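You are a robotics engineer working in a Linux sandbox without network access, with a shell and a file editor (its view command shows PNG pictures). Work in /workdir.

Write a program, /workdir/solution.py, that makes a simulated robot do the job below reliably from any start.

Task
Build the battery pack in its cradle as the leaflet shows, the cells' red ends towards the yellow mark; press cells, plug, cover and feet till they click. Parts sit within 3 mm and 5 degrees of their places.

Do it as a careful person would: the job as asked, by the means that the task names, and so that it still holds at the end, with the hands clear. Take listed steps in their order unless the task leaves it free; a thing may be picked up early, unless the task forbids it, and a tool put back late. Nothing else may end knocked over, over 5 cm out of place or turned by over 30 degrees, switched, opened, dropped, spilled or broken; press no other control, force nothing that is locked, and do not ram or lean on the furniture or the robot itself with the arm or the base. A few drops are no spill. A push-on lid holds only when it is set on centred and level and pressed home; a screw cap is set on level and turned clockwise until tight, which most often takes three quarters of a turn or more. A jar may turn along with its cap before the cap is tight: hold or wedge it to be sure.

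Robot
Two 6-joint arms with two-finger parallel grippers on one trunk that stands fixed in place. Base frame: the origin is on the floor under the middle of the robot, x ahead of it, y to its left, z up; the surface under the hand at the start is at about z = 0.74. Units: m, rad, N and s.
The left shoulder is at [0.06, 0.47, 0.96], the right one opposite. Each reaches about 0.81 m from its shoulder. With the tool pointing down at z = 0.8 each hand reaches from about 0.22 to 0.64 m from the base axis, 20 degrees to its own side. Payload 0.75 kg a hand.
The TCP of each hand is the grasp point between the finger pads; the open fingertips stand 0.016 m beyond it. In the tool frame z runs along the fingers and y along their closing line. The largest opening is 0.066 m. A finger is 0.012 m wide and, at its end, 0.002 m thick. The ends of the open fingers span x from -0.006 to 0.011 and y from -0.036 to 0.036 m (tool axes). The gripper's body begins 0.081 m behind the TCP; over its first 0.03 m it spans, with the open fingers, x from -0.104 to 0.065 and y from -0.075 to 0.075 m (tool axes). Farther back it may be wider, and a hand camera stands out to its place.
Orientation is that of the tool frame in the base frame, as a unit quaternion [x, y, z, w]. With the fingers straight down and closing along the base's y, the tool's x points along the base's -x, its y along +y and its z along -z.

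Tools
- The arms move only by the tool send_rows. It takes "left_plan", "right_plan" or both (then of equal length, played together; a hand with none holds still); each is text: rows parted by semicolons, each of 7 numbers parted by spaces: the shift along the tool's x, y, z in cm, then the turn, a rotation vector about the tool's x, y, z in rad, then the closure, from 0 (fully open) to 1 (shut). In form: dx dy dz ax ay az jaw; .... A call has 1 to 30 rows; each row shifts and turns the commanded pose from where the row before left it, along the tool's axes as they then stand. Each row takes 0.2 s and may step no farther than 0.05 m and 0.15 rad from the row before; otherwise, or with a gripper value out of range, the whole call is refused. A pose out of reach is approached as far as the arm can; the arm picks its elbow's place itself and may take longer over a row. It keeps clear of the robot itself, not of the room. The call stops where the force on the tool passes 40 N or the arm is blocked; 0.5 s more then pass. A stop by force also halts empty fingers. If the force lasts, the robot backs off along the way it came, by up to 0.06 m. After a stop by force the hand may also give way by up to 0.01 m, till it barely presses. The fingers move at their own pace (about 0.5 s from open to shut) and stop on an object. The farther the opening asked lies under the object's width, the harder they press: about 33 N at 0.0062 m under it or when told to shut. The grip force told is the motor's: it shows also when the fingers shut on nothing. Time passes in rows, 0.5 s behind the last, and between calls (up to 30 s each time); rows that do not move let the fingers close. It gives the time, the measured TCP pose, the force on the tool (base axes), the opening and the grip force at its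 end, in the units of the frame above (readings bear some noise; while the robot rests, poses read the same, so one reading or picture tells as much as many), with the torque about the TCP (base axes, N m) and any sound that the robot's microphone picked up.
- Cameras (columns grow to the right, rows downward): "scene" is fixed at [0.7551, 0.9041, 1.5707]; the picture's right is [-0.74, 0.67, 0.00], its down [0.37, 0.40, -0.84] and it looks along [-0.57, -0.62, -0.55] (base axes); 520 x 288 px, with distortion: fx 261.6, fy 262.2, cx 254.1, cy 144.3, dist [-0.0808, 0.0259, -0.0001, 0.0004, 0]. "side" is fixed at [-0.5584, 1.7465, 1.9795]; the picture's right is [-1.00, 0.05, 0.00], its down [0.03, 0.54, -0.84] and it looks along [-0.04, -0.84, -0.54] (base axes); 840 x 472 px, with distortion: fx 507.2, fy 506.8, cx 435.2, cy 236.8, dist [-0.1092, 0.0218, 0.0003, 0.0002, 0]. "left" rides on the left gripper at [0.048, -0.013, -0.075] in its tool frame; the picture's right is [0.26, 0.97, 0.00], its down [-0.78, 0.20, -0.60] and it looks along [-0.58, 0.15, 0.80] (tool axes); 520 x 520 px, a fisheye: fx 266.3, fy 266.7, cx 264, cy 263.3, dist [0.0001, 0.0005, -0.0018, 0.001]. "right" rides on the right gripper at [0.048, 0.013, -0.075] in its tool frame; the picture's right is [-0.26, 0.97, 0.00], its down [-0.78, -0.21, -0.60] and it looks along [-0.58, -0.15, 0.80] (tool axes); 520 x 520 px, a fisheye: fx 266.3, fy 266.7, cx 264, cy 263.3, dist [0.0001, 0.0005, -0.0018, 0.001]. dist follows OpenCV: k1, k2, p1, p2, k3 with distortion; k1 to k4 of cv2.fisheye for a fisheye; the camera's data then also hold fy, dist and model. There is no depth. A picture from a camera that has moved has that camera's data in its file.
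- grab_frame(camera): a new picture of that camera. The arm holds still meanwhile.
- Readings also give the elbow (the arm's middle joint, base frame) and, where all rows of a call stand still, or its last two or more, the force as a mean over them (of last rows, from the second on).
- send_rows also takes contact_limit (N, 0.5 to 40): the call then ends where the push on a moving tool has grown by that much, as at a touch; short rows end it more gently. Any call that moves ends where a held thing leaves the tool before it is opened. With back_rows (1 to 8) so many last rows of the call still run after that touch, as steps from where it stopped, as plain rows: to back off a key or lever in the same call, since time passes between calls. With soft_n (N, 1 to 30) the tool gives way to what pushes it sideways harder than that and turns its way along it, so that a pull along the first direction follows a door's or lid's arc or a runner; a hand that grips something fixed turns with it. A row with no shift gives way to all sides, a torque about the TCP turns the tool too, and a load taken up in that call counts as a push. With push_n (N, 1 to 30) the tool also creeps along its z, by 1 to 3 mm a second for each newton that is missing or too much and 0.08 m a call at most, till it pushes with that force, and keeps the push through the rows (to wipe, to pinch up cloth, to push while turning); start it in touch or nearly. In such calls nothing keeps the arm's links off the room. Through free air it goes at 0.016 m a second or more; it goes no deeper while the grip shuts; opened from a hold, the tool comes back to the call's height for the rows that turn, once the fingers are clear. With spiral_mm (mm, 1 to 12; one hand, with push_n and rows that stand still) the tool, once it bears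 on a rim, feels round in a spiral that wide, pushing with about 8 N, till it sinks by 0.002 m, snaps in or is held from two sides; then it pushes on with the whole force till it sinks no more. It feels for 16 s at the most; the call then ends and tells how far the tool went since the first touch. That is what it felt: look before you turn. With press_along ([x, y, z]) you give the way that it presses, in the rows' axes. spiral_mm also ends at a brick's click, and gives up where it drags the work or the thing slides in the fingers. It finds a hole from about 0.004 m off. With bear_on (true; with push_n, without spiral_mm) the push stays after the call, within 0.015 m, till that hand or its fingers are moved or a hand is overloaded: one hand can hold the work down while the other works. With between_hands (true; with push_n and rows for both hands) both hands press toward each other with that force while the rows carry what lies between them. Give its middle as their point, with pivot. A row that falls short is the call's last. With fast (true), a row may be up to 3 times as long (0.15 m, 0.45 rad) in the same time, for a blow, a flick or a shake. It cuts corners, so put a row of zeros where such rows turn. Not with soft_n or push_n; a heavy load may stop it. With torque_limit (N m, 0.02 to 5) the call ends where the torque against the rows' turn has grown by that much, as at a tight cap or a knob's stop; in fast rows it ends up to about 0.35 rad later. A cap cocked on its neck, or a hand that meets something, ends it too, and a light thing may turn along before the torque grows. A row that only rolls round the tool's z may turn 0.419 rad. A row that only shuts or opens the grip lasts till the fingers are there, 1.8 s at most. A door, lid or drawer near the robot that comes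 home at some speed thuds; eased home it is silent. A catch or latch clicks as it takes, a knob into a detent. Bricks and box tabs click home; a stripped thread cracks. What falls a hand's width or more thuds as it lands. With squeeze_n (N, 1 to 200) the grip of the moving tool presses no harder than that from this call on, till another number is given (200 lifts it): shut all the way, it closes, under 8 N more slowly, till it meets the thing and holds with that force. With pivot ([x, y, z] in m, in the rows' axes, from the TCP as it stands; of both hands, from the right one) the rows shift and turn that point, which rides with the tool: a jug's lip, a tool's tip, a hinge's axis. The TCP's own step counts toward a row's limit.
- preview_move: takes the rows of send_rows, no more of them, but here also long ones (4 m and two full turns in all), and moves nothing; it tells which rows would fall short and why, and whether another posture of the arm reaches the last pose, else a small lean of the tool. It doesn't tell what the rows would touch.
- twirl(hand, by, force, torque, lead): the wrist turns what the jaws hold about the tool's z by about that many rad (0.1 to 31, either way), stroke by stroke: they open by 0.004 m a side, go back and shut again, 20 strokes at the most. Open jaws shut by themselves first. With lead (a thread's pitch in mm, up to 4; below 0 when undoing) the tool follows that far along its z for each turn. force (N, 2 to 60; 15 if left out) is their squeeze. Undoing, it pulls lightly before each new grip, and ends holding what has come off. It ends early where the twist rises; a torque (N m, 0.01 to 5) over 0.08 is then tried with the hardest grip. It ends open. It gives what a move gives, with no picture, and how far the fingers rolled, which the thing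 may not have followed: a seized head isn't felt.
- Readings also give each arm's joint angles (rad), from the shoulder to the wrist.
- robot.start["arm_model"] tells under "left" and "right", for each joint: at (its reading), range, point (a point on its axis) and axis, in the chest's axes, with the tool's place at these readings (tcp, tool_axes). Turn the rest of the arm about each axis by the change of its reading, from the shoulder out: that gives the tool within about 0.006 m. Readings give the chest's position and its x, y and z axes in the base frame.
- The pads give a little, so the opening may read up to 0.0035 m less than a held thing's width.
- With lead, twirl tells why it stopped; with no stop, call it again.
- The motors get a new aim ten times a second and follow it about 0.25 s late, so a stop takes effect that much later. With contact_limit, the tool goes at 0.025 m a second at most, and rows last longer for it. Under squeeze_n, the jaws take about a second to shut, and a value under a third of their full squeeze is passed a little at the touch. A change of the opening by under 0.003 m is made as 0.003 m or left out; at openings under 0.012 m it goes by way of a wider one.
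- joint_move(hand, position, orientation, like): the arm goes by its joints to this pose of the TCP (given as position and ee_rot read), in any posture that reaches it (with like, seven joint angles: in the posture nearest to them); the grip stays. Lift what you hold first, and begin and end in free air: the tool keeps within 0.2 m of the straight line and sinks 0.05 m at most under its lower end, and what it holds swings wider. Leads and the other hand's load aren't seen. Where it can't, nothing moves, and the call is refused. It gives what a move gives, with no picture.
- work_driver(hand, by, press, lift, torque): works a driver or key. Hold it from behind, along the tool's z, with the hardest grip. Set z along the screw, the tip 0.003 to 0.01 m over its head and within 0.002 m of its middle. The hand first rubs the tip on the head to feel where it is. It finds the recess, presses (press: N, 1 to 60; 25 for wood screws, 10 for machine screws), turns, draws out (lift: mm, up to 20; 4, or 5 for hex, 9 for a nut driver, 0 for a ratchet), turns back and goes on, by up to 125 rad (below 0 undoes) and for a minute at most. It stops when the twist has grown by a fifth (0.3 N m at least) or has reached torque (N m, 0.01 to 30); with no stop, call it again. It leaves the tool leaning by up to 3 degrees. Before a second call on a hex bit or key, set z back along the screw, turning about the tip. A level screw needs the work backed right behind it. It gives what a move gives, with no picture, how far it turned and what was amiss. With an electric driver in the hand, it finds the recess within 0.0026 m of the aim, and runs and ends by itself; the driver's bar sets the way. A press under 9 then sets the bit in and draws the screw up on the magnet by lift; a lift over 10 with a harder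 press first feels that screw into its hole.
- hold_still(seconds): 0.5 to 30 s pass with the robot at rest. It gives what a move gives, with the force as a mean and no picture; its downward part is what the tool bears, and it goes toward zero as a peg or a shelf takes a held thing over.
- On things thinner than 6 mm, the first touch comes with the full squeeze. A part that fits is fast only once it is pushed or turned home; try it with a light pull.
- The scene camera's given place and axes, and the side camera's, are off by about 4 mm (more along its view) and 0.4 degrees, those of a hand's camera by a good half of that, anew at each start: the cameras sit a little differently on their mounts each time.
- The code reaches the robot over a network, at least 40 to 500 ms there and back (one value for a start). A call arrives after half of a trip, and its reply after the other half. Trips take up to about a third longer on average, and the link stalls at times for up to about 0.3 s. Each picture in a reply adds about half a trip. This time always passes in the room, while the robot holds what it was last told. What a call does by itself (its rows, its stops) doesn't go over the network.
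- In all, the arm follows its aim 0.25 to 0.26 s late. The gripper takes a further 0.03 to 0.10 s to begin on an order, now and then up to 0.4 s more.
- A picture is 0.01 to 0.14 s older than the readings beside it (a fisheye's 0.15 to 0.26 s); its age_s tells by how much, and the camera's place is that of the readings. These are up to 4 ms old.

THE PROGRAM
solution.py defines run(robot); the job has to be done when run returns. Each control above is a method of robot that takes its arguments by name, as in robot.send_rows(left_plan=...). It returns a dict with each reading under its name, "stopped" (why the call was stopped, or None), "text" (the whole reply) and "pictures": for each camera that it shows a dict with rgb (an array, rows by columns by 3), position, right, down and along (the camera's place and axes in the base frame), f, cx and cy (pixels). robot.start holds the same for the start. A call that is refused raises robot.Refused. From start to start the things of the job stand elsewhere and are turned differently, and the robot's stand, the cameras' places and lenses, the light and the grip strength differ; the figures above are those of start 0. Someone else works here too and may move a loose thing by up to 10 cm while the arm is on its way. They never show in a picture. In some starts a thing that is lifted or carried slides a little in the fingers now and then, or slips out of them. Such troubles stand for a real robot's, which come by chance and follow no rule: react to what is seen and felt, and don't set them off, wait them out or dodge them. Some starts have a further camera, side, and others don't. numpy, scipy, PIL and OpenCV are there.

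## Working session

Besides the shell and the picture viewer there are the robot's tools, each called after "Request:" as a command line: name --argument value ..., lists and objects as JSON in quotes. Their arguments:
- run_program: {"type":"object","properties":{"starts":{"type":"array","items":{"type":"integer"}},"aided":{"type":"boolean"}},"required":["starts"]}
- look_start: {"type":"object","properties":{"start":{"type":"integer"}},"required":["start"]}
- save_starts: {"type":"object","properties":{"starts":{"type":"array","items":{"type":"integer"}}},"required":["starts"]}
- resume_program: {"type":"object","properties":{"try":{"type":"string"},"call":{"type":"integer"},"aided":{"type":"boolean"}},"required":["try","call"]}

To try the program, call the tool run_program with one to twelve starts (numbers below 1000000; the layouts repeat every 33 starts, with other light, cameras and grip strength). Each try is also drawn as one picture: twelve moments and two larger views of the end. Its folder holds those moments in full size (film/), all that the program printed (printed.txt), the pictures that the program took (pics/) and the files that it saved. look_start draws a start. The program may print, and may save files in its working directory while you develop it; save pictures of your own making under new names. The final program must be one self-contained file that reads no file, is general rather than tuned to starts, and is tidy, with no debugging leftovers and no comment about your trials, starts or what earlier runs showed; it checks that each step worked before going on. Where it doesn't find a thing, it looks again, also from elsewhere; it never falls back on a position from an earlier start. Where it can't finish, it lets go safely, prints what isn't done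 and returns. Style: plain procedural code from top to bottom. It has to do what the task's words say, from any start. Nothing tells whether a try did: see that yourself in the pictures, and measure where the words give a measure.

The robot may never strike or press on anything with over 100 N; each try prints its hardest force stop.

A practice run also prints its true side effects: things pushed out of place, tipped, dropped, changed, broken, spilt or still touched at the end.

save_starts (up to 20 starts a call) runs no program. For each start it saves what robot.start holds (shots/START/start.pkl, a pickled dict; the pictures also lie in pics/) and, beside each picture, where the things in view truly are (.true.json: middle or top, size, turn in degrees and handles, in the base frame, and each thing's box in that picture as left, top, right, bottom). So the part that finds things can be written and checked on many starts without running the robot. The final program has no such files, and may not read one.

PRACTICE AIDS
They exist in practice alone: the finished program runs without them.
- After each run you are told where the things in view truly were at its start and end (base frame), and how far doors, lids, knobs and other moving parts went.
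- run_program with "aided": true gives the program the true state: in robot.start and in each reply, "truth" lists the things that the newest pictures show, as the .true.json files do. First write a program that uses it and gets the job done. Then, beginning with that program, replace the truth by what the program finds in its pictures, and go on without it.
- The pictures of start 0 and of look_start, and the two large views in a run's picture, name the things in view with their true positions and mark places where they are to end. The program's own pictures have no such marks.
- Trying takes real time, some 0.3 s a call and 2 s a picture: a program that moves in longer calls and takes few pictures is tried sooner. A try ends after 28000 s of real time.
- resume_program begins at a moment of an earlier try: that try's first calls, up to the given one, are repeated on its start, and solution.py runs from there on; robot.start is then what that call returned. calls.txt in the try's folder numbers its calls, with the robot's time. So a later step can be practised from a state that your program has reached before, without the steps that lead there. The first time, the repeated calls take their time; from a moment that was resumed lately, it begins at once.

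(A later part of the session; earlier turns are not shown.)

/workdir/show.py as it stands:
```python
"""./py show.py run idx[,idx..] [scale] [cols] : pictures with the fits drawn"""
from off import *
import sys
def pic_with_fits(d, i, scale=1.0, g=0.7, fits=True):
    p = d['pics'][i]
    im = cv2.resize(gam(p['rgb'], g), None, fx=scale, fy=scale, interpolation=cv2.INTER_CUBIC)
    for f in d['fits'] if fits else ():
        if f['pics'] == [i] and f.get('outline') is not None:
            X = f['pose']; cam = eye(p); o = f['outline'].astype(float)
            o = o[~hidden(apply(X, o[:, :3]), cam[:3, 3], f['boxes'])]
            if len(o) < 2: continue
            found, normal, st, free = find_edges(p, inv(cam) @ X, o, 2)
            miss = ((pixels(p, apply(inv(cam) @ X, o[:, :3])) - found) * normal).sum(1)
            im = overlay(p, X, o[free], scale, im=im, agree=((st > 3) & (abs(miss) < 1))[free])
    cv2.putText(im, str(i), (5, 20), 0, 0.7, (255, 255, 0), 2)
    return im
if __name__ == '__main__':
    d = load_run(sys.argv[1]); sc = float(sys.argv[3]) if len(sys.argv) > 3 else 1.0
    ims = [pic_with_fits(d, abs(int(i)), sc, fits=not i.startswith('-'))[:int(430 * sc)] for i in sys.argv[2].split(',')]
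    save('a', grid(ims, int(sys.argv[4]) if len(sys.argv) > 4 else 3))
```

Request:
run_program --starts '[147,148,149,150,151,152,153,154,155,159,165,166]'

```text
start 147: the program ran to its end; ended at 984 s after 574 calls; force stops 0; side effects: none; picture: runs/035_start147/film.png
truly, at the start (base frame, m): battery shell middle [0.447, 0.198, 0.747], turned 0.0 degrees; protection board middle [0.375, -0.078, 0.753], turned -86.0 degrees; battery cell middle [0.563, 0.03, 0.752], turned 24.0 degrees; battery cell middle [0.325, 0.117, 0.749], turned 29.0 degrees; battery cell middle [0.421, -0.164, 0.749], turned -58.0 degrees; battery cell middle [0.507, -0.054, 0.755], turned -110.0 degrees; battery cell middle [0.399, -0.007, 0.749], turned -114.0 degrees; battery cell middle [0.489, -0.341, 0.749], turned 41.0 degrees; plug block middle [0.628, -0.313, 0.748], turned 78.0 degrees; battery cover middle [0.437, -0.255, 0.75], turned 2.0 degrees; rubber foot middle [0.388, -0.364, 0.746], turned -90.0 degrees; rubber foot middle [0.596, -0.104, 0.746], turned -161.0 degrees; cell holder middle [0.336, -0.08, 0.745], turned -86.0 degrees; laptop drive middle [0.492, 0.325, 0.795], turned -125.0 degrees; drive holder middle [0.492, 0.325, 0.753], turned -125.0 degrees; green plug middle [0.542, 0.419, 0.746], turned -90.0 degrees
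truly, at the end (base frame, m): battery shell middle [0.493, -0.05, 0.753], turned -90.0 degrees; battery cell middle [0.478, 0.029, 0.758], turned -90.0 degrees; battery cell middle [0.478, -0.041, 0.758], turned -90.0 degrees; battery cell middle [0.478, -0.111, 0.758], turned -90.0 degrees; battery cell middle [0.507, -0.111, 0.758], turned -89.0 degrees; battery cell middle [0.507, 0.029, 0.758], turned -90.0 degrees; battery cell middle [0.507, -0.041, 0.758], turned -90.0 degrees; plug block middle [0.493, -0.16, 0.759], turned -90.0 degrees; battery cover middle [0.493, -0.041, 0.763], turned -90.0 degrees; rubber foot middle [0.493, -0.119, 0.777], turned 90.0 degrees; rubber foot middle [0.493, 0.037, 0.777], turned -90.0 degrees; dusty fan middle [0.447, -0.52, 0.746], turned -78.0 degrees; green network lead middle [0.466, 0.465, 0.743]; laptop drive middle [0.492, 0.325, 0.795], turned -125.0 degrees; drive holder middle [0.492, 0.325, 0.753], turned -125.0 degrees; green plug middle [0.542, 0.419, 0.746], turned -90.0 degrees
S1116112 S1116112 sh+ ce+ ce+ ce+ ce+ ce+ slip S1116112 ce- tips- ce- ce+ bo+ pl+ co+ tips+ S1116112 fo+ fo+ S1116112 clicks 10 cpu 105

start 148: the program ran to its end; ended at 747 s after 472 calls; force stops 0; side effects: none; picture: runs/035_start148/film.png
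truly, at the start (base frame, m): battery shell middle [0.439, 0.205, 0.747], turned 1.0 degrees; protection board middle [0.36, -0.005, 0.753], turned -85.0 degrees; battery cell middle [0.567, 0.075, 0.749], turned 111.0 degrees; battery cell middle [0.32, 0.268, 0.749], turned 13.0 degrees; battery cell middle [0.437, -0.084, 0.753], turned -163.0 degrees; battery cell middle [0.303, 0.103, 0.753], turned -98.0 degrees; battery cell middle [0.275, -0.212, 0.749], turned -90.0 degrees; battery cell middle [0.553, -0.081, 0.752], turned -36.0 degrees; plug block middle [0.507, -0.324, 0.748], turned -87.0 degrees; battery cover middle [0.457, -0.237, 0.75], turned 5.0 degrees; rubber foot middle [0.424, -0.306, 0.746], turned -143.0 degrees; rubber foot middle [0.557, -0.142, 0.746], turned 170.0 degrees; cell holder middle [0.321, -0.008, 0.745], turned -85.0 degrees; laptop drive middle [0.492, 0.375, 0.795], turned -125.0 degrees; dusty fan middle [0.447, -0.47, 0.746], turned -78.0 degrees; drive holder middle [0.492, 0.375, 0.753], turned -125.0 degrees
truly, at the end (base frame, m): battery shell middle [0.492, -0.001, 0.753], turned -90.0 degrees; protection board middle [0.492, 0.009, 0.758], turned -90.0 degrees; battery cell middle [0.478, 0.078, 0.759], turned -90.0 degrees; battery cell middle [0.507, 0.078, 0.759], turned -91.0 degrees; battery cell middle [0.478, -0.062, 0.759], turned -90.0 degrees; battery cell middle [0.507, 0.008, 0.759], turned -91.0 degrees; battery cell middle [0.506, -0.062, 0.759], turned -90.0 degrees; battery cell middle [0.478, 0.008, 0.759], turned -90.0 degrees; plug block middle [0.492, -0.111, 0.759], turned -90.0 degrees; battery cover middle [0.492, 0.008, 0.763], turned -90.0 degrees; rubber foot middle [0.493, 0.086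, 0.777], turned -90.0 degrees; rubber foot middle [0.492, -0.07, 0.777], turned 90.0 degrees; dusty fan middle [0.447, -0.47, 0.746], turned -78.0 degrees; laptop drive middle [0.492, 0.375, 0.795], turned -125.0 degrees; green network lead middle [0.466, 0.515, 0.743]; drive holder middle [0.492, 0.375, 0.753], turned -125.0 degrees
S1116112 slip S1116112 S1116112 sh+ ce+ ce+ ce+ ce+ ce+ ce+ bo+ pl+ co+ tips+ fo+ fo+ S1116112 clicks 10 cpu 99

start 149: the program ran to its end; ended at 1367 s after 681 calls; force stops 0; side effects: none; picture: runs/035_start149/film.png
truly, at the start (base frame, m): battery shell middle [0.424, 0.266, 0.747], turned 23.0 degrees; protection board middle [0.378, 0.011, 0.753], turned -79.0 degrees; battery cell middle [0.487, -0.04, 0.755], turned 149.0 degrees; battery cell middle [0.323, -0.022, 0.753], turned -177.0 degrees; battery cell middle [0.398, -0.173, 0.749], turned -178.0 degrees; battery cell middle [0.583, 0.138, 0.749], turned 124.0 degrees; battery cell middle [0.408, 0.101, 0.749], turned 80.0 degrees; battery cell middle [0.559, -0.142, 0.749], turned 7.0 degrees; plug block middle [0.325, -0.162, 0.748], turned -180.0 degrees; battery cover middle [0.605, -0.261, 0.75], turned -36.0 degrees; rubber foot middle [0.334, -0.307, 0.746], turned -146.0 degrees; rubber foot middle [0.545, 0.026, 0.746], turned 108.0 degrees; cell holder middle [0.34, 0.003, 0.745], turned -79.0 degrees; laptop drive middle [0.492, 0.425, 0.795], turned -125.0 degrees; dusty fan middle [0.447, -0.42, 0.746], turned -78.0 degrees; drive holder middle [0.492, 0.425, 0.753], turned -125.0 degrees
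truly, at the end (base frame, m): battery shell middle [0.493, 0.05, 0.753], turned -90.0 degrees; protection board middle [0.493, 0.059, 0.758], turned -90.0 degrees; battery cell middle [0.478, -0.011, 0.758], turned -90.0 degrees; battery cell middle [0.507, 0.129, 0.759], turned -91.0 degrees; battery cell middle [0.507, -0.011, 0.758], turned -90.0 degrees; battery cell middle [0.478, 0.129, 0.758], turned -91.0 degrees; battery cell middle [0.507, 0.059, 0.758], turned -90.0 degrees; battery cell middle [0.478, 0.059, 0.758], turned -91.0 degrees; plug block middle [0.493, -0.061, 0.759], turned -90.0 degrees; battery cover middle [0.493, 0.059, 0.763], turned 90.0 degrees; rubber foot middle [0.492, 0.137, 0.777], turned 90.0 degrees; rubber foot middle [0.493, -0.019, 0.777], turned 90.0 degrees; laptop drive middle [0.492, 0.425, 0.795], turned -125.0 degrees; dusty fan middle [0.447, -0.42, 0.746], turned -78.0 degrees; thumb nut middle [0.49, -0.548, 0.781], turned -90.0 degrees; drive holder middle [0.492, 0.425, 0.753], turned -125.0 degrees
S1116112 S1116112 sh+ ce+ ce+ ce+ ce+ ce+ ce+ bo+ anchor spiral pl+ co+ S1116112 S1116112 S1116111 close+ S1116112 tips- fo- tips+ fo+ fo+ S1116112 clicks 10 cpu 116

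start 150: the program ran to its end; ended at 1080 s after 502 calls; force stops 0; side effects: none; picture: runs/035_start150/film.png
truly, at the start (base frame, m): battery shell middle [0.509, 0.236, 0.747], turned 174.0 degrees; protection board middle [0.442, 0.0, 0.753], turned -90.0 degrees; battery cell middle [0.523, 0.049, 0.755], turned -56.0 degrees; battery cell middle [0.422, 0.135, 0.749], turned 1.0 degrees; battery cell middle [0.57, 0.181, 0.749], turned 153.0 degrees; battery cell middle [0.616, -0.147, 0.749], turned 52.0 degrees; battery cell middle [0.342, -0.037, 0.749], turned 92.0 degrees; battery cell middle [0.643, -0.318, 0.749], turned -85.0 degrees; plug block middle [0.453, -0.361, 0.748], turned 12.0 degrees; battery cover middle [0.501, -0.208, 0.75], turned 0.0 degrees; rubber foot middle [0.421, -0.152, 0.746], turned 168.0 degrees; rubber foot middle [0.544, -0.307, 0.746], turned -26.0 degrees; laptop drive middle [0.542, 0.375, 0.795], turned -125.0 degrees; cell holder middle [0.403, 0.0, 0.745], turned -90.0 degrees; drive holder middle [0.542, 0.375, 0.753], turned -125.0 degrees; green plug middle [0.592, 0.469, 0.746], turned -90.0 degrees
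truly, at the end (base frame, m): battery shell middle [0.543, 0.0, 0.753], turned -90.0 degrees; protection board middle [0.543, 0.009, 0.758], turned -90.0 degrees; battery cell middle [0.557, 0.009, 0.759], turned -90.0 degrees; battery cell middle [0.557, 0.079, 0.758], turned -90.0 degrees; battery cell middle [0.528, 0.079, 0.759], turned -90.0 degrees; battery cell middle [0.528, 0.009, 0.759], turned -91.0 degrees; battery cell middle [0.557, -0.061, 0.758], turned -90.0 degrees; plug block middle [0.543, -0.111, 0.759], turned -90.0 degrees; battery cover middle [0.543, 0.009, 0.763], turned -90.0 degrees; rubber foot middle [0.543, -0.069, 0.777], turned 90.0 degrees; rubber foot middle [0.542, 0.087, 0.777], turned -90.0 degrees; dusty fan middle [0.497, -0.47, 0.746], turned -78.0 degrees; laptop drive middle [0.542, 0.375, 0.795], turned -125.0 degrees; green network lead middle [0.515, 0.515, 0.743]; drive holder middle [0.542, 0.375, 0.753], turned -125.0 degrees; thumb nut middle [0.54, -0.598, 0.781], turned -90.0 degrees
S1116112 S1116112 sh+ ce+ ce+ ce+ ce+ ce+ ce+ anchor spiral bo+ pl+ co+ anchor spiral fo+ fo+ S1116112 clicks 10 cpu 94

start 151: the program ran to its end; ended at 799 s after 484 calls; force stops 1, the hardest at 40 N; side effects: none; picture: runs/035_start151/film.png
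truly, at the start (base frame, m): battery shell middle [0.393, 0.158, 0.747], turned 175.0 degrees; protection board middle [0.354, -0.034, 0.753], turned -90.0 degrees; battery cell middle [0.541, -0.153, 0.754], turned -150.0 degrees; battery cell middle [0.447, 0.072, 0.749], turned -149.0 degrees; battery cell middle [0.356, -0.222, 0.749], turned 104.0 degrees; battery cell middle [0.435, -0.129, 0.753], turned 152.0 degrees; battery cell middle [0.588, -0.286, 0.749], turned -43.0 degrees; battery cell middle [0.594, -0.094, 0.749], turned 59.0 degrees; plug block middle [0.564, -0.387, 0.748], turned -135.0 degrees; battery cover middle [0.392, -0.393, 0.75], turned -87.0 degrees; rubber foot middle [0.435, -0.196, 0.746], turned -128.0 degrees; rubber foot middle [0.46, -0.475, 0.746], turned 20.0 degrees; cell holder middle [0.315, -0.035, 0.745], turned -90.0 degrees; dusty fan middle [0.447, -0.57, 0.746], turned -78.0 degrees; laptop drive middle [0.492, 0.275, 0.795], turned -125.0 degrees
truly, at the end (base frame, m): battery shell middle [0.493, -0.099, 0.753], turned -90.0 degrees; protection board middle [0.492, -0.091, 0.758], turned 90.0 degrees; battery cell middle [0.507, -0.16, 0.758], turned -90.0 degrees; battery cell middle [0.507, -0.02, 0.759], turned -90.0 degrees; battery cell middle [0.507, -0.09, 0.758], turned -89.0 degrees; battery cell middle [0.478, -0.16, 0.759], turned -90.0 degrees; battery cell middle [0.478, -0.09, 0.759], turned -90.0 degrees; plug block middle [0.493, -0.21, 0.759], turned -90.0 degrees; battery cover middle [0.493, -0.09, 0.763], turned 90.0 degrees; rubber foot middle [0.493, -0.168, 0.777], turned -90.0 degrees; rubber foot middle [0.493, -0.012, 0.777], turned -90.0 degrees; green network lead middle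 [0.466, 0.415, 0.743]; dusty fan middle [0.447, -0.57, 0.746], turned -78.0 degrees; laptop drive middle [0.492, 0.275, 0.795], turned -125.0 degrees; drive holder middle [0.492, 0.275, 0.753], turned -125.0 degrees; green plug middle [0.542, 0.461, 0.746], turned -90.0 degrees
S1116112 anchor spiral S1116112 sh+ ce+ ce+ ce+ ce+ ce+ ce+ bo+ pl+ co+ fo+ fo+ S1116112 clicks 10 cpu 90

start 152: the program ran to its end; ended at 983 s after 541 calls; force stops 0; side effects: none; picture: runs/035_start152/film.png
truly, at the start (base frame, m): battery shell middle [0.415, 0.121, 0.747], turned 20.0 degrees; protection board middle [0.404, -0.127, 0.753], turned -89.0 degrees; battery cell middle [0.47, -0.154, 0.755], turned -48.0 degrees; battery cell middle [0.492, -0.027, 0.755], turned -11.0 degrees; battery cell middle [0.528, -0.102, 0.755], turned 93.0 degrees; battery cell middle [0.355, -0.01, 0.753], turned 134.0 degrees; battery cell middle [0.285, -0.328, 0.749], turned -78.0 degrees; battery cell middle [0.572, -0.229, 0.749], turned -163.0 degrees; plug block middle [0.611, -0.353, 0.748], turned -137.0 degrees; battery cover middle [0.437, -0.305, 0.75], turned 2.0 degrees; rubber foot middle [0.543, -0.376, 0.746], turned -101.0 degrees; rubber foot middle [0.296, -0.434, 0.746], turned -101.0 degrees; dusty fan middle [0.447, -0.57, 0.746], turned -78.0 degrees; cell holder middle [0.365, -0.127, 0.745], turned -89.0 degrees; laptop drive middle [0.492, 0.275, 0.795], turned -125.0 degrees; thumb nut middle [0.49, -0.698, 0.781], turned -90.0 degrees
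truly, at the end (base frame, m): battery shell middle [0.492, -0.1, 0.753], turned -90.0 degrees; protection board middle [0.492, -0.091, 0.758], turned 90.0 degrees; battery cell middle [0.507, -0.091, 0.758], turned -90.0 degrees; battery cell middle [0.506, -0.161, 0.758], turned -89.0 degrees; battery cell middle [0.478, -0.021, 0.758], turned -90.0 degrees; battery cell middle [0.507, -0.021, 0.759], turned -90.0 degrees; battery cell middle [0.477, -0.161, 0.758], turned -90.0 degrees; battery cell middle [0.478, -0.091, 0.758], turned -90.0 degrees; plug block middle [0.492, -0.211, 0.759], turned -89.0 degrees; battery cover middle [0.492, -0.091, 0.763], turned -90.0 degrees; rubber foot middle [0.492, -0.169, 0.777], turned -90.0 degrees; rubber foot middle [0.493, -0.013, 0.777], turned 89.0 degrees; green network lead middle [0.466, 0.415, 0.743]; dusty fan middle [0.447, -0.57, 0.746], turned -78.0 degrees; laptop drive middle [0.492, 0.275, 0.795], turned -125.0 degrees; drive holder middle [0.492, 0.275, 0.753], turned -125.0 degrees
S1116112 anchor spiral S1116112 sh+ ce+ ce+ ce+ ce+ tips- ce- ce+ ce+ bo+ anchor spiral pl+ anchor spiral co+ fo+ fo+ S1116112 clicks 10 cpu 93

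start 153: the program ran to its end; ended at 2531 s after 1163 calls; force stops 11, the hardest at 40 N; side effects: none; picture: runs/035_start153/film.png
truly, at the start (base frame, m): battery shell middle [0.451, 0.163, 0.747], turned 16.0 degrees; protection board middle [0.392, -0.05, 0.753], turned -90.0 degrees; battery cell middle [0.287, 0.058, 0.749], turned -90.0 degrees; battery cell middle [0.555, -0.001, 0.752], turned 34.0 degrees; battery cell middle [0.345, -0.03, 0.753], turned -180.0 degrees; battery cell middle [0.465, -0.069, 0.755], turned -164.0 degrees; battery cell middle [0.566, -0.161, 0.749], turned 6.0 degrees; battery cell middle [0.618, -0.386, 0.749], turned -29.0 degrees; plug block middle [0.557, -0.095, 0.748], turned 25.0 degrees; battery cover middle [0.419, -0.256, 0.75], turned -167.0 degrees; rubber foot middle [0.445, -0.397, 0.746], turned 66.0 degrees; rubber foot middle [0.311, -0.418, 0.746], turned 177.0 degrees; cell holder middle [0.353, -0.05, 0.745], turned -90.0 degrees; leaflet middle [0.754, -0.073, 0.873], turned -81.0 degrees; laptop drive middle [0.492, 0.325, 0.795], turned -125.0 degrees; dusty fan middle [0.447, -0.52, 0.746], turned -78.0 degrees
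truly, at the end (base frame, m): battery shell middle [0.514, -0.048, 0.76], turned -83.0 degrees; protection board middle [0.392, -0.05, 0.753], turned -90.0 degrees; battery cell middle [0.287, 0.058, 0.749], turned -90.0 degrees; battery cell middle [0.518, 0.032, 0.765], turned -82.0 degrees; battery cell middle [0.345, -0.03, 0.753], turned -180.0 degrees; battery cell middle [0.526, -0.038, 0.766], turned -83.0 degrees; battery cell middle [0.524, -0.327, 0.749], turned 16.0 degrees; battery cell middle [0.535, -0.107, 0.767], turned -82.0 degrees; plug block middle [0.56, -0.094, 0.748], turned 175.0 degrees; battery cover middle [0.419, -0.256, 0.75], turned -167.0 degrees; rubber foot middle [0.445, -0.397, 0.746], turned 66.0 degrees; rubber foot middle [0.311, -0.418, 0.746], turned 177.0 degrees; green network lead middle [0.465, 0.465, 0.743]; dusty fan middle [0.447, -0.52, 0.746], turned -78.0 degrees; laptop drive middle [0.492, 0.325, 0.795], turned -125.0 degrees; drive holder middle [0.492, 0.325, 0.753], turned -125.0 degrees
Traceback (most recent call last):
  File "solution.py", line 2205, in run
    try: _run(robot)
         ~~~~^^^^^^^
  File "solution.py", line 2060, in run
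    undone = build_pack()
  File "solution.py", line 2049, in build_pack
    if not install(kind, seats):
           ~~~~~~~^^^^^^^^^^^^^
  File "solution.py", line 2023, in install
    if kind != 'shell' and not install('shell', [SHELL_SEAT]):
                               ~~~~~~~^^^^^^^^^^^^^^^^^^^^^^^
  File "solution.py", line 2031, in install
    if not any(fill_from_near(kind, seat) for seat in free) and not bring(kind, free):
                                                                    ~~~~~^^^^^^^^^^^^
  File "solution.py", line 2015, in bring
    put_in(plan, seats[plan['seat']])
    ~~~~~~^^^^^^^^^^^^^^^^^^^^^^^^^^^
  File "solution.py", line 2166, in put_in
    if CUR['bad'] > LIMIT[0]: raise Exception('too many bad puts')
                              ^^^^^^^^^^^^^^^^^^^^^^^^^^^^^^^^^^^^
Exception: too many bad puts
S1116112 S1116112 sh+ ce+ ce+ stall stall S1116112out ce+ anchor spiral anchor spiral anchor spiral anchor spiral S1116112out sh- anchor spiral anchor spiral anchor spiral anchor spiral S1116112out sh- anchor spiral anchor spiral anchor spiral anchor spiral S1116112out sh+ anchor spiral anchor spiral anchor spiral anchor spiral S1116112out sh- anchor spiral anchor spiral anchor spiral anchor spiral S1116112out sh- anchor spiral anchor spiral anchor spiral anchor spiral S1116112out sh- anchor spiral anchor spiral anchor spiral anchor spiral S1116112out sh- anchor spiral anchor spiral anchor spiral anchor spiral S1116112out sh- anchor spiral anchor spiral anchor spiral anchor spiral S1116112out sh- anchor spiral anchor spiral anchor spiral anchor spiral S1116112out sh- clicks 3 cpu 266

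start 154: the program ran to its end; ended at 1375 s after 651 calls; force stops 0; side effects: none; picture: runs/035_start154/film.png
truly, at the start (base frame, m): battery shell middle [0.425, 0.235, 0.747], turned -16.0 degrees; protection board middle [0.373, -0.013, 0.753], turned -81.0 degrees; battery cell middle [0.464, 0.039, 0.755], turned 119.0 degrees; battery cell middle [0.522, 0.168, 0.749], turned 0.0 degrees; battery cell middle [0.41, -0.013, 0.749], turned 47.0 degrees; battery cell middle [0.604, -0.006, 0.749], turned -66.0 degrees; battery cell middle [0.326, -0.061, 0.753], turned -68.0 degrees; battery cell middle [0.342, -0.14, 0.753], turned 47.0 degrees; plug block middle [0.553, -0.081, 0.748], turned -53.0 degrees; battery cover middle [0.564, -0.257, 0.75], turned -90.0 degrees; rubber foot middle [0.396, -0.318, 0.746], turned 129.0 degrees; rubber foot middle [0.629, -0.312, 0.746], turned -177.0 degrees; cell holder middle [0.334, -0.019, 0.745], turned -81.0 degrees; dusty fan middle [0.447, -0.47, 0.746], turned -78.0 degrees; leaflet middle [0.752, 0.027, 0.873], turned -91.0 degrees
truly, at the end (base frame, m): battery shell middle [0.492, 0.0, 0.753], turned -90.0 degrees; protection board middle [0.492, 0.009, 0.758], turned -90.0 degrees; battery cell middle [0.507, 0.079, 0.759], turned -91.0 degrees; battery cell middle [0.506, 0.009, 0.758], turned -90.0 degrees; battery cell middle [0.477, 0.079, 0.758], turned -91.0 degrees; battery cell middle [0.506, -0.061, 0.759], turned -90.0 degrees; battery cell middle [0.477, 0.009, 0.758], turned -90.0 degrees; battery cell middle [0.477, -0.061, 0.758], turned -90.0 degrees; plug block middle [0.492, -0.111, 0.759], turned -89.0 degrees; battery cover middle [0.492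, 0.009, 0.763], turned -90.0 degrees; rubber foot middle [0.492, 0.087, 0.777], turned 90.0 degrees; rubber foot middle [0.492, -0.069, 0.777], turned -90.0 degrees; dusty fan middle [0.447, -0.47, 0.746], turned -78.0 degrees; laptop drive middle [0.492, 0.375, 0.795], turned -125.0 degrees; green network lead middle [0.466, 0.515, 0.743]; drive holder middle [0.492, 0.375, 0.753], turned -125.0 degrees
S1116112 S1116111 sh+ ce+ ce+ ce+ ce+ ce+ ce+ bo+ anchor spiral pl+ co+ close- fo+ close- S1116111 close- S1116111 close- S1116111 close- S1116111 close- S1116112 fo+ S1116112 clicks 10 cpu 135

start 155: the program ran to its end; ended at 902 s after 498 calls; force stops 0; side effects: none; picture: runs/035_start155/film.png
truly, at the start (base frame, m): battery shell middle [0.427, 0.249, 0.747], turned 10.0 degrees; protection board middle [0.392, 0.0, 0.753], turned -90.0 degrees; battery cell middle [0.468, 0.052, 0.755], turned -77.0 degrees; battery cell middle [0.489, -0.037, 0.755], turned -74.0 degrees; battery cell middle [0.554, 0.138, 0.749], turned -81.0 degrees; battery cell middle [0.561, 0.037, 0.749], turned -108.0 degrees; battery cell middle [0.291, 0.008, 0.749], turned 81.0 degrees; battery cell middle [0.377, 0.149, 0.749], turned -179.0 degrees; plug block middle [0.544, -0.274, 0.748], turned -111.0 degrees; battery cover middle [0.427, -0.188, 0.75], turned 8.0 degrees; rubber foot middle [0.442, -0.104, 0.746], turned -77.0 degrees; rubber foot middle [0.48, -0.291, 0.746], turned 38.0 degrees; cell holder middle [0.353, 0.0, 0.745], turned -90.0 degrees; laptop drive middle [0.492, 0.375, 0.795], turned -125.0 degrees; drive holder middle [0.492, 0.375, 0.753], turned -125.0 degrees; leaflet middle [0.723, 0.059, 0.873], turned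 -95.0 degrees
truly, at the end (base frame, m): battery shell middle [0.491, 0.001, 0.753], turned -90.0 degrees; protection board middle [0.492, 0.01, 0.758], turned -90.0 degrees; battery cell middle [0.477, 0.08, 0.758], turned -90.0 degrees; battery cell middle [0.477, -0.06, 0.758], turned -89.0 degrees; battery cell middle [0.506, 0.01, 0.759], turned -90.0 degrees; battery cell middle [0.477, 0.01, 0.758], turned -90.0 degrees; battery cell middle [0.506, -0.06, 0.758], turned -90.0 degrees; battery cell middle [0.506, 0.08, 0.758], turned -91.0 degrees; plug block middle [0.491, -0.11, 0.759], turned -89.0 degrees; battery cover middle [0.491, 0.01, 0.763], turned -90.0 degrees; rubber foot middle [0.491, -0.068, 0.777], turned -90.0 degrees; rubber foot middle [0.491, 0.088, 0.777], turned -90.0 degrees; laptop drive middle [0.492, 0.375, 0.795], turned -125.0 degrees; dusty fan middle [0.447, -0.47, 0.746], turned -78.0 degrees; green network lead middle [0.466, 0.515, 0.743]; drive holder middle [0.492, 0.375, 0.753], turned -125.0 degrees
S1116112 slip S1116112 S1116112 sh+ ce+ ce+ ce+ ce+ ce+ ce+ bo+ anchor spiral tips+ pl+ co+ fo+ fo+ S1116112 clicks 10 cpu 108

start 159: the program ran to its end; ended at 1039 s after 552 calls; force stops 0; side effects: none; picture: runs/035_start159/film.png
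truly, at the start (base frame, m): battery shell middle [0.45, 0.314, 0.747], turned 155.0 degrees; protection board middle [0.442, 0.1, 0.753], turned -90.0 degrees; battery cell middle [0.512, 0.154, 0.755], turned -172.0 degrees; battery cell middle [0.388, -0.095, 0.749], turned -36.0 degrees; battery cell middle [0.507, 0.045, 0.755], turned -76.0 degrees; battery cell middle [0.305, 0.077, 0.749], turned -28.0 degrees; battery cell middle [0.626, 0.068, 0.749], turned -125.0 degrees; battery cell middle [0.49, -0.141, 0.749], turned -130.0 degrees; plug block middle [0.357, -0.126, 0.748], turned -105.0 degrees; battery cover middle [0.601, -0.15, 0.75], turned -109.0 degrees; rubber foot middle [0.486, -0.266, 0.746], turned -153.0 degrees; rubber foot middle [0.402, -0.205, 0.746], turned 31.0 degrees; cell holder middle [0.403, 0.1, 0.745], turned -90.0 degrees; dusty fan middle [0.497, -0.37, 0.746], turned -78.0 degrees; leaflet middle [0.781, 0.031, 0.873], turned -91.0 degrees; thumb nut middle [0.54, -0.498, 0.781], turned -90.0 degrees
truly, at the end (base frame, m): battery shell middle [0.542, 0.101, 0.753], turned -90.0 degrees; protection board middle [0.542, 0.109, 0.758], turned 90.0 degrees; battery cell middle [0.527, 0.11, 0.758], turned -90.0 degrees; battery cell middle [0.528, 0.04, 0.758], turned -91.0 degrees; battery cell middle [0.556, 0.11, 0.759], turned -91.0 degrees; battery cell middle [0.556, 0.18, 0.759], turned -91.0 degrees; battery cell middle [0.557, 0.04, 0.759], turned -90.0 degrees; battery cell middle [0.528, 0.18, 0.759], turned -90.0 degrees; plug block middle [0.542, -0.01, 0.759], turned -89.0 degrees; battery cover middle [0.542, 0.11, 0.763], turned 90.0 degrees; rubber foot middle [0.542, 0.032, 0.777], turned -90.0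 degrees; rubber foot middle [0.542, 0.188, 0.777], turned 89.0 degrees; dusty fan middle [0.497, -0.37, 0.746], turned -78.0 degrees; laptop drive middle [0.542, 0.475, 0.795], turned -125.0 degrees; thumb nut middle [0.54, -0.498, 0.781], turned -90.0 degrees; clamp bar middle [0.54, -0.528, 0.777], turned -90.0 degrees
S1116112 S1116112 sh+ ce+ ce+ ce+ stall ce+ ce+ ce+ bo+ anchor anchor pl+ anchor spiral anchor spiral S1116112 co+ fo+ fo+ S1116112 clicks 10 cpu 105

start 165: the program ran to its end; ended at 935 s after 545 calls; force stops 0; side effects: none; picture: runs/035_start165/film.png
truly, at the start (base frame, m): battery shell middle [0.398, 0.11, 0.747], turned 3.0 degrees; protection board middle [0.388, -0.068, 0.753], turned -88.0 degrees; battery cell middle [0.566, -0.193, 0.749], turned 171.0 degrees; battery cell middle [0.542, -0.063, 0.754], turned -2.0 degrees; battery cell middle [0.565, -0.127, 0.749], turned -102.0 degrees; battery cell middle [0.43, -0.151, 0.752], turned -153.0 degrees; battery cell middle [0.303, -0.258, 0.749], turned -77.0 degrees; battery cell middle [0.411, -0.024, 0.749], turned -66.0 degrees; plug block middle [0.549, -0.521, 0.748], turned -95.0 degrees; battery cover middle [0.41, -0.347, 0.75], turned -86.0 degrees; rubber foot middle [0.436, -0.083, 0.746], turned -33.0 degrees; rubber foot middle [0.541, -0.271, 0.746], turned -122.0 degrees; dusty fan middle [0.447, -0.57, 0.746], turned -78.0 degrees; cell holder middle [0.349, -0.07, 0.745], turned -88.0 degrees; thumb nut middle [0.49, -0.698, 0.781], turned -90.0 degrees; laptop drive middle [0.492, 0.275, 0.795], turned -125.0 degrees
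truly, at the end (base frame, m): battery shell middle [0.492, -0.1, 0.753], turned -90.0 degrees; protection board middle [0.491, -0.091, 0.758], turned 90.0 degrees; battery cell middle [0.506, -0.091, 0.759], turned -90.0 degrees; battery cell middle [0.477, -0.091, 0.759], turned -89.0 degrees; battery cell middle [0.477, -0.161, 0.759], turned -89.0 degrees; battery cell middle [0.506, -0.161, 0.758], turned -89.0 degrees; battery cell middle [0.506, -0.021, 0.759], turned -90.0 degrees; battery cell middle [0.477, -0.021, 0.758], turned -90.0 degrees; plug block middle [0.492, -0.21, 0.759], turned -90.0 degrees; battery cover middle [0.492, -0.091, 0.763], turned 90.0 degrees; rubber foot middle [0.492, -0.169, 0.777], turned 90.0 degrees; rubber foot middle [0.491, -0.013, 0.777], turned -90.0 degrees; green network lead middle [0.466, 0.415, 0.743]; dusty fan middle [0.447, -0.57, 0.746], turned -78.0 degrees; laptop drive middle [0.492, 0.275, 0.795], turned -125.0 degrees; drive holder middle [0.492, 0.275, 0.753], turned -125.0 degrees
S1116112 slip S1116112 S1116112 slip S1116112 sh- S1116112 sh+ ce+ stall ce- ce+ ce+ ce+ ce+ ce+ bo+ pl+ co+ fo+ fo+ S1116112 clicks 10 cpu 137

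start 166: the program ran to its end; ended at 875 s after 551 calls; force stops 0; side effects: none; picture: runs/035_start166/film.png
truly, at the start (base frame, m): battery shell middle [0.51, 0.308, 0.747], turned 8.0 degrees; protection board middle [0.389, 0.042, 0.753], turned -89.0 degrees; battery cell middle [0.474, 0.083, 0.755], turned 110.0 degrees; battery cell middle [0.34, 0.169, 0.752], turned -127.0 degrees; battery cell middle [0.48, -0.011, 0.755], turned -127.0 degrees; battery cell middle [0.546, 0.081, 0.753], turned 151.0 degrees; battery cell middle [0.345, -0.312, 0.749], turned -48.0 degrees; battery cell middle [0.344, -0.059, 0.753], turned -179.0 degrees; plug block middle [0.665, -0.259, 0.748], turned -136.0 degrees; battery cover middle [0.441, -0.163, 0.75], turned -3.0 degrees; rubber foot middle [0.429, -0.07, 0.746], turned 1.0 degrees; rubber foot middle [0.584, -0.055, 0.746], turned -75.0 degrees; cell holder middle [0.35, 0.041, 0.745], turned -89.0 degrees; laptop drive middle [0.492, 0.425, 0.795], turned -125.0 degrees; drive holder middle [0.492, 0.425, 0.753], turned -125.0 degrees
truly, at the end (base frame, m): battery shell middle [0.493, 0.051, 0.753], turned -90.0 degrees; battery cell middle [0.507, 0.13, 0.758], turned -90.0 degrees; battery cell middle [0.478, 0.06, 0.759], turned -91.0 degrees; battery cell middle [0.507, 0.06, 0.759], turned -90.0 degrees; battery cell middle [0.478, 0.13, 0.759], turned -90.0 degrees; battery cell middle [0.507, -0.01, 0.758], turned -90.0 degrees; plug block middle [0.493, -0.06, 0.759], turned -90.0 degrees; battery cover middle [0.493, 0.06, 0.763], turned 90.0 degrees; rubber foot middle [0.493, -0.018, 0.777], turned 90.0 degrees; rubber foot middle [0.492, 0.138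, 0.777], turned -90.0 degrees; laptop drive middle [0.492, 0.425, 0.795], turned -125.0 degrees; dusty fan middle [0.447, -0.42, 0.746], turned -78.0 degrees; thumb nut middle [0.49, -0.548, 0.781], turned -90.0 degrees; drive holder middle [0.492, 0.425, 0.753], turned -125.0 degrees; green network lead middle [0.465, 0.565, 0.743]; clamp bar middle [0.49, -0.578, 0.777], turned -90.0 degrees
S1116112 S1116112 sh+ ce+ ce+ ce+ ce+ ce+ ce- S1116112 ce+ bo+ anchor spiral pl+ co+ fo+ fo+ S1116112 clicks 10 cpu 101
```

```bash
cd /workdir; grep -n "PUT cell" runs/035_start153/notes.txt | head -3; awk '/PUT cell/{n++} n==2{print}' runs/035_start153/notes.txt | grep -v "SAID" | cut -c1-150 | tail -22; awk '/PUT cell/{n++} n==3{print}' runs/035_start153/notes.txt | grep -v "SAID" | cut -c1-150 | head -34
```

```text
76:[361|45] PUT cell True
97:[409|51] PUT cell True
120:[489|65] PUT cell True
[409|51] PUT cell True
[409|51] PLAN cell right seat0 cost 0.1 lean 1 0 from [ 620.1 -392.   745.8] to [ 509.  -114.5  757.9]
[420|52]  track True [ 0.2 -0.5  0.8  0.  -0.  -0. ] 85 1.00
[422|52]  settle [-2.1  0.7 -3.7] [-0.1  0.4  0.1]
[422|53]  track True [-0.1  0.2  0.6 -0.   0.5 -0. ] 78 0.92
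[427|53]  settle [ 0.1 -0.4 -1.6] [-0.   0.2 -0.1]
[429|53]  settle [-1.4 -0.6 -0.9] [-0.2 -0.  -0.1]
[432|54]  grip True [-0.6 -0.2  0.3 -0.   0.5 -0.7] [(47, 0.9), (48, 0.89)] w 16.8
[432|54] TAKE True [-0.9  0.2 -5.9  7.8  0.3 -4.4]
[438|55]  grip True [-1.3  0.1  2.   0.   1.5 -0.1] [(38, 0.73), (47, 0.87)] w 16.8
[438|55]  station [ 1.4 -0.7  0.1 -0.   0.1  0.2] play [ 0.  -0.   0.1] [(64, 0.98), (93, 1.0)]
[440|55]  settle [-1.4 -1.5 -1.2] [-0.1  0.3 -0. ]
[440|56]  grip True [-0.1  0.1  0.1 -0.   0.2  0.1] [(41, 0.76), (40, 0.75)] w 16.8
[440|56]  station [ 0.1 -0.7  0.1 -0.   0.1  0.1] play [0. 0. 0.] [(55, 0.98), (66, 0.99)]
[442|56]  settle [-0.  -0.7 -1.9] [-0.1  0.4  0. ]
[446|56]   push 3 [0.4 1.  5.1] 7.6
[447|56]   push 8 [0.2 0.3 0.9] 13.9
[447|56] LOWER True clicks 1
[451|56]  jaw 40.0 36.0
[453|56]  jaw 32.0 30.4
[456|57]  station [ 0.3  0.5  0.2  0.  -0.   0.2] play [-0.3  0.9  0.1] [(125, 0.98), (81, 0.49)]
[476|65] SURVEY 1116112out
[489|65] PUT cell True
[489|65] PLAN shell right seat0 cost 0.3 lean 11 11 from [497.2 -45.1 748.4] to [495.4 -44.5 745.2]
[494|66]  track True [ 0.3 -1.1 -0.2 -0.1 -0.2 -0.2] 234 0.98
[497|66]  settle [1.7 0.5 3.2] [ 0.6 -0.3 -0.4]
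[497|67]  track True [-0.   0.1  0.1 -0.  -0.   0. ] 215 0.92
[499|67]  settle [1.1 0.2 1.6] [ 0.4 -0.4 -0.1]
[501|67]  settle [-0.2 -0.3 -0.3] [-0.3 -0.1  0.4]
[504|68]  grip True [-0.8 -0.2  1.3 -0.2 -0.1 -0.4] [(161, 0.97), (162, 0.98)] w 57.6
[504|68] TAKE True [-3.6  0.2  0.1  5.2  0.2 -0.3]
[507|69]  grip True [-0.1  0.   0.  -0.  -0.   0. ] [(161, 0.97), (160, 0.96)] w 57.6
[507|69]  station [-0.  -0.6 -0.2 -0.   0.   0. ] play [0. 0. 0.] [(41, 0.91)]
[510|69]  settle [ 0.4 -0.6  0.3] [ 0.  -0.3  0.1]
[510|70]  grip True [-0.  0. -0. -0.  0. -0.] [(161, 0.97), (161, 0.97)] w 57.6
[510|70]  station [-0.1 -0.8  0.5 -0.   0.2  0.1] play [0. 0. 0.] [(94, 0.91)]
[512|70]  settle [-0.3 -0.2 -0.9] [-0.2  0.1  0. ]
[516|70]   push 3 [-0.1 -0.4  3.7] 8.3
[518|70]   push 8 [-0.1 -0.5  3.6] 15.0
[535|70] ANCHOR right [491.5 -52.4 764.2]
[536|70]   push spiral [-0.2 -2.7  3.8] 0
[538|70]   push 3 [-0.1 -2.2  3.4] 8.0
[539|70]   push 8 [-0.1 -2.   3.3] 12.4
[542|70] LOWER False clicks 0
[542|71]  grip True [ 0.1 -0.   0.2  0.   0.1  0.5] [(159, 0.96), (159, 0.96)] w 57.6
[542|71]  station [ 0.1 -0.9  0.5 -0.   0.1  0. ] play [0. 0. 0.] [(74, 0.94)]
[544|71]  settle [-0.1  2.2 -0.9] [-0.   0.   0.1]
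[544|72]  grip True [ 0. -0. -0.  0.  0. -0.] [(161, 0.98), (160, 0.97)] w 57.6
[544|72]  station [ 0.  -0.7  0.2 -0.   0.2  0.1] play [0. 0. 0.] [(103, 0.97)]
[547|72]  settle [0.3 0.5 1.7] [-0.1  0.  -0. ]
[551|72]   push 3 [0.1 0.1 4.3] 12.8
[553|72]   push 8 [-0.   0.2  4.3] 18.0
[570|72] ANCHOR right [494.4 -52.3 764.9]
[571|72]   push spiral [-0.3 -0.9  5. ] 0
[572|72]   push 3 [-0.4 -0.9  4.9] 10.6
[574|72]   push 8 [-0.5 -0.7  4.6] 17.8
```

```bash
cd /workdir && ./py show.py runs/035_start153 56,57,66,67,68,70 0.9 3
```

```text
(no output)
```

View /workdir/v/a.png

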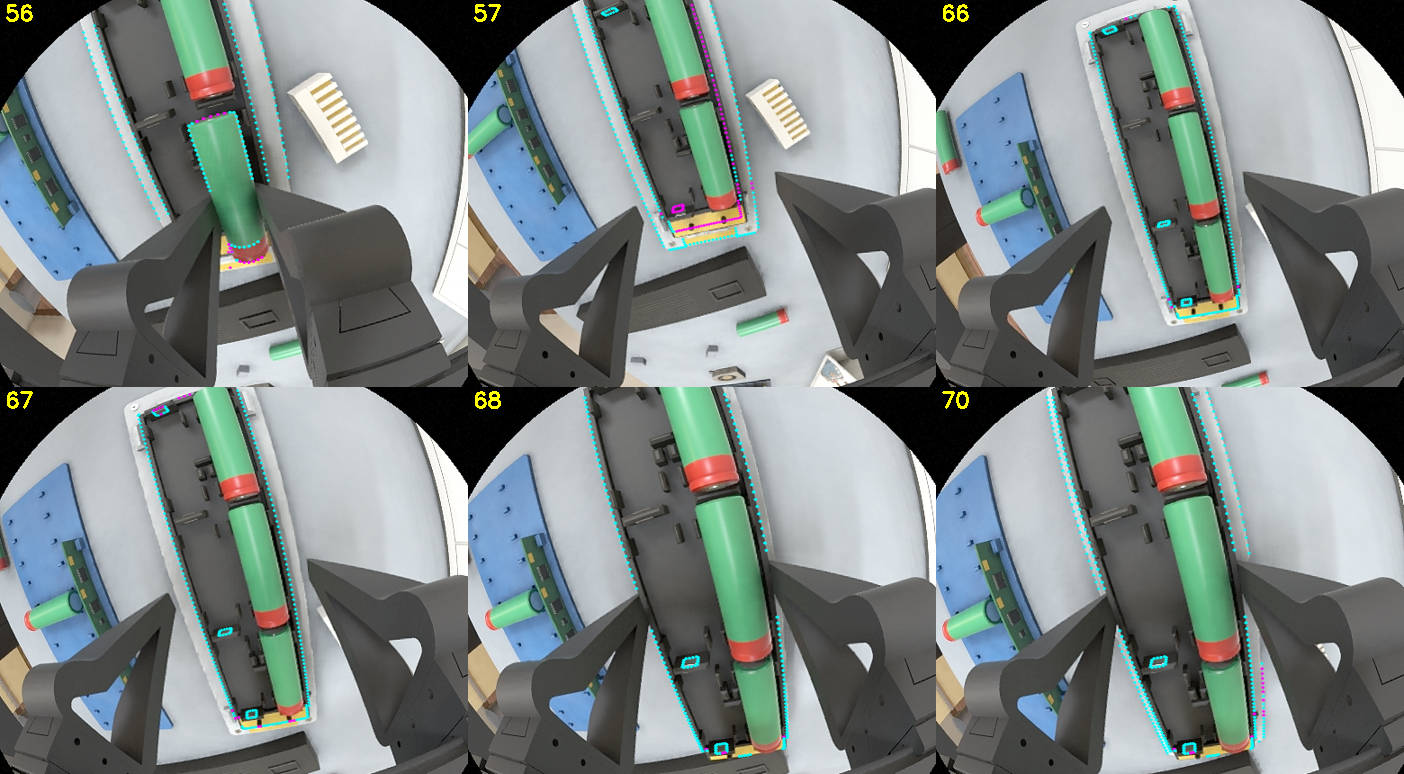

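```bash
cd /workdir && awk '/PUT cell/{n++} n==3{print}' runs/035_start153/notes.txt | grep "PLAN\|TAKE\|push 8\|PUT\|FELT\|SURVEY" | cut -c1-118 | awk '/push 8/{printf "%s", substr($0,index($0,"push 8")+7); next} /FELT/{printf " F(%s)", substr($0,index($0,"hand):")+7,14); next} {printf "\n%s",$0}' | head -30 | cut -c1-330; ./py show.py runs/035_start153 72,74,76,77,-86,-87 0.9 3
```

```text
[489|65] PUT cell True
[489|65] PLAN shell right seat0 cost 0.3 lean 11 11 from [497.2 -45.1 748.4] to [495.4 -44.5 745.2]
[504|68] TAKE True [-3.6  0.2  0.1  5.2  0.2 -0.3][-0.1 -0.5  3.6] 15.0[-0.1 -2.   3.3] 12.4[-0.   0.2  4.3] 18.0[-0.5 -0.7  4.6] 17.8[ 0.3 -0.3  4.2] 14.8[-0.6 -0.2  4. ] 16.7[-4.3  4.   6.9] 12.0[-0.3 -1.   3.5] 14.4
[685|86] SURVEY 1116112out
[697|86] PUT shell False
[697|86] PLAN shell right seat0 cost 0.3 lean 11 11 from [499.  -45.4 748.6] to [495.4 -44.5 745.2]
[713|89] TAKE True [-3.6  0.2  0.4  5.2  0.2 -0. ][-1.6  0.8  4. ] 14.4 F(the force on t)[-0.7  0.5  3.7] 14.4[ 0.6 -0.   3.8] 13.5[0.6 0.1 3.6] 13.1[ 1.  -1.   3.5] 14.4[0.6 0.2 3.9] 15.9[ 0.9 -1.   3.4] 13.4 F(the force on t)[-0.4  0.1  3.7] 13.1
[871|107] SURVEY 1116112out
[882|107] PUT shell False
[882|107] PLAN shell right seat0 cost 0.3 lean 11 11 from [499.8 -45.8 748.8] to [495.4 -44.5 745.2]
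[897|110] TAKE True [-2.7  0.2 -0.1  6.1  0.2 -0.5][-0.4  0.1  4.1] 16.2 F(the force on t)[-0.2  0.8  4. ] 15.8[0.1 0.1 4.3] 14.0[-0.3  0.7  4. ] 15.9[-0.1  0.2  3.5] 16.5[ 0.1 -2.4  3.6] 16.8[-0.5 -0.3  4.2] 14.3 F(the force on t)[-0.1  0.9  4.5] 13.7
[1060|128] SURVEY 1116112out
[1077|128] PUT shell True
[1077|128] PLAN shell right seat0 cost 0.3 lean 11 11 from [501.7 -45.7 749.3] to [495.4 -44.5 745.2]
[1092|131] TAKE True [-2.6  0.2  0.1  6.2  0.2 -0.4][-1.4  4.3  6.8] 10.6 F(the force on t)[0.1 3.2 4.2] 15.0[-0.6 -0.1  4.2] 13.9[-2.5  0.8  4.1] 14.5[-1.1  0.5  4.1] 14.2[-1.9  0.1  5.3] 12.9[-2.2  2.9  6.6] 14.7 F(it sank and be)[-0.4 -0.9  3.9] 15.4
[1263|149] SURVEY 1116112out
[1288|149] PUT shell False
[1288|149] PLAN shell right seat0 cost 0.3 lean 12 11 from [503.4 -45.6 749.8] to [495.4 -44.5 745.2]
[1304|152] TAKE True [-2.8  0.2 -0.3  6.   0.2 -0.7][-0.4  0.3  4.7] 14.1 F(the force on t)[-0.4  1.   4.8] 13.3[ 0.1 -0.2  4.2] 15.2[-0.4  0.3  4.5] 14.8[-0.6  0.4  4.1] 14.0[0.1 0.8 3.9] 15.1[-0.2 -0.6  4.3] 14.8[-0.3 -0.1  4.2] 17.6
[1474|170] SURVEY 1116112out
[1498|170] PUT shell False
[1498|170] PLAN shell right seat0 cost 0.3 lean 12 11 from [504.4 -45.4 750.8] to [495.4 -44.5 745.2]
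[1516|173] TAKE True [-2.2  0.2 -0.5  6.6  0.2 -0.9][-0.1  0.5  4.9] 13.0[ 1.  -1.8  5.4] 13.0[-0.5  0.4  4.9] 14.5[-0.3 -0.8  4.6] 14.4[-0.1 -0.4  4.6] 15.8[ 0.2 -1.9  4.1] 14.9[ 1.1 -0.1  4.1] 18.0[-0.   0.8  4.5] 17.4
[1692|191] SURVEY 1116112out
[1716|191] PUT shell False
[1716|191] PLAN shell right seat0 cost 0.6 lean 12 11 from [505.9 -45.1 751. ] to [495.4 -44.5 745.2]
[1733|194] TAKE True [-2.   0.1  0.5  6.8  0.2  0. ][ 0.7 -0.5  3.7] 17.2 F(the force on t)[-0.5  0.2  3.3] 17.0[-0.8  0.3  3.4] 17.7 F(the force on t)[-0.6  0.1  3.5] 17.6[ 1.4 -0.3  3.4] 19.4[-0.4  0.5  3. ] 18.7[-0.   0.3  3.3] 16.3[0.  0.3 3.9] 16.5
[1888|212] SURVEY 1116112out
[1910|212] PUT shell False
```

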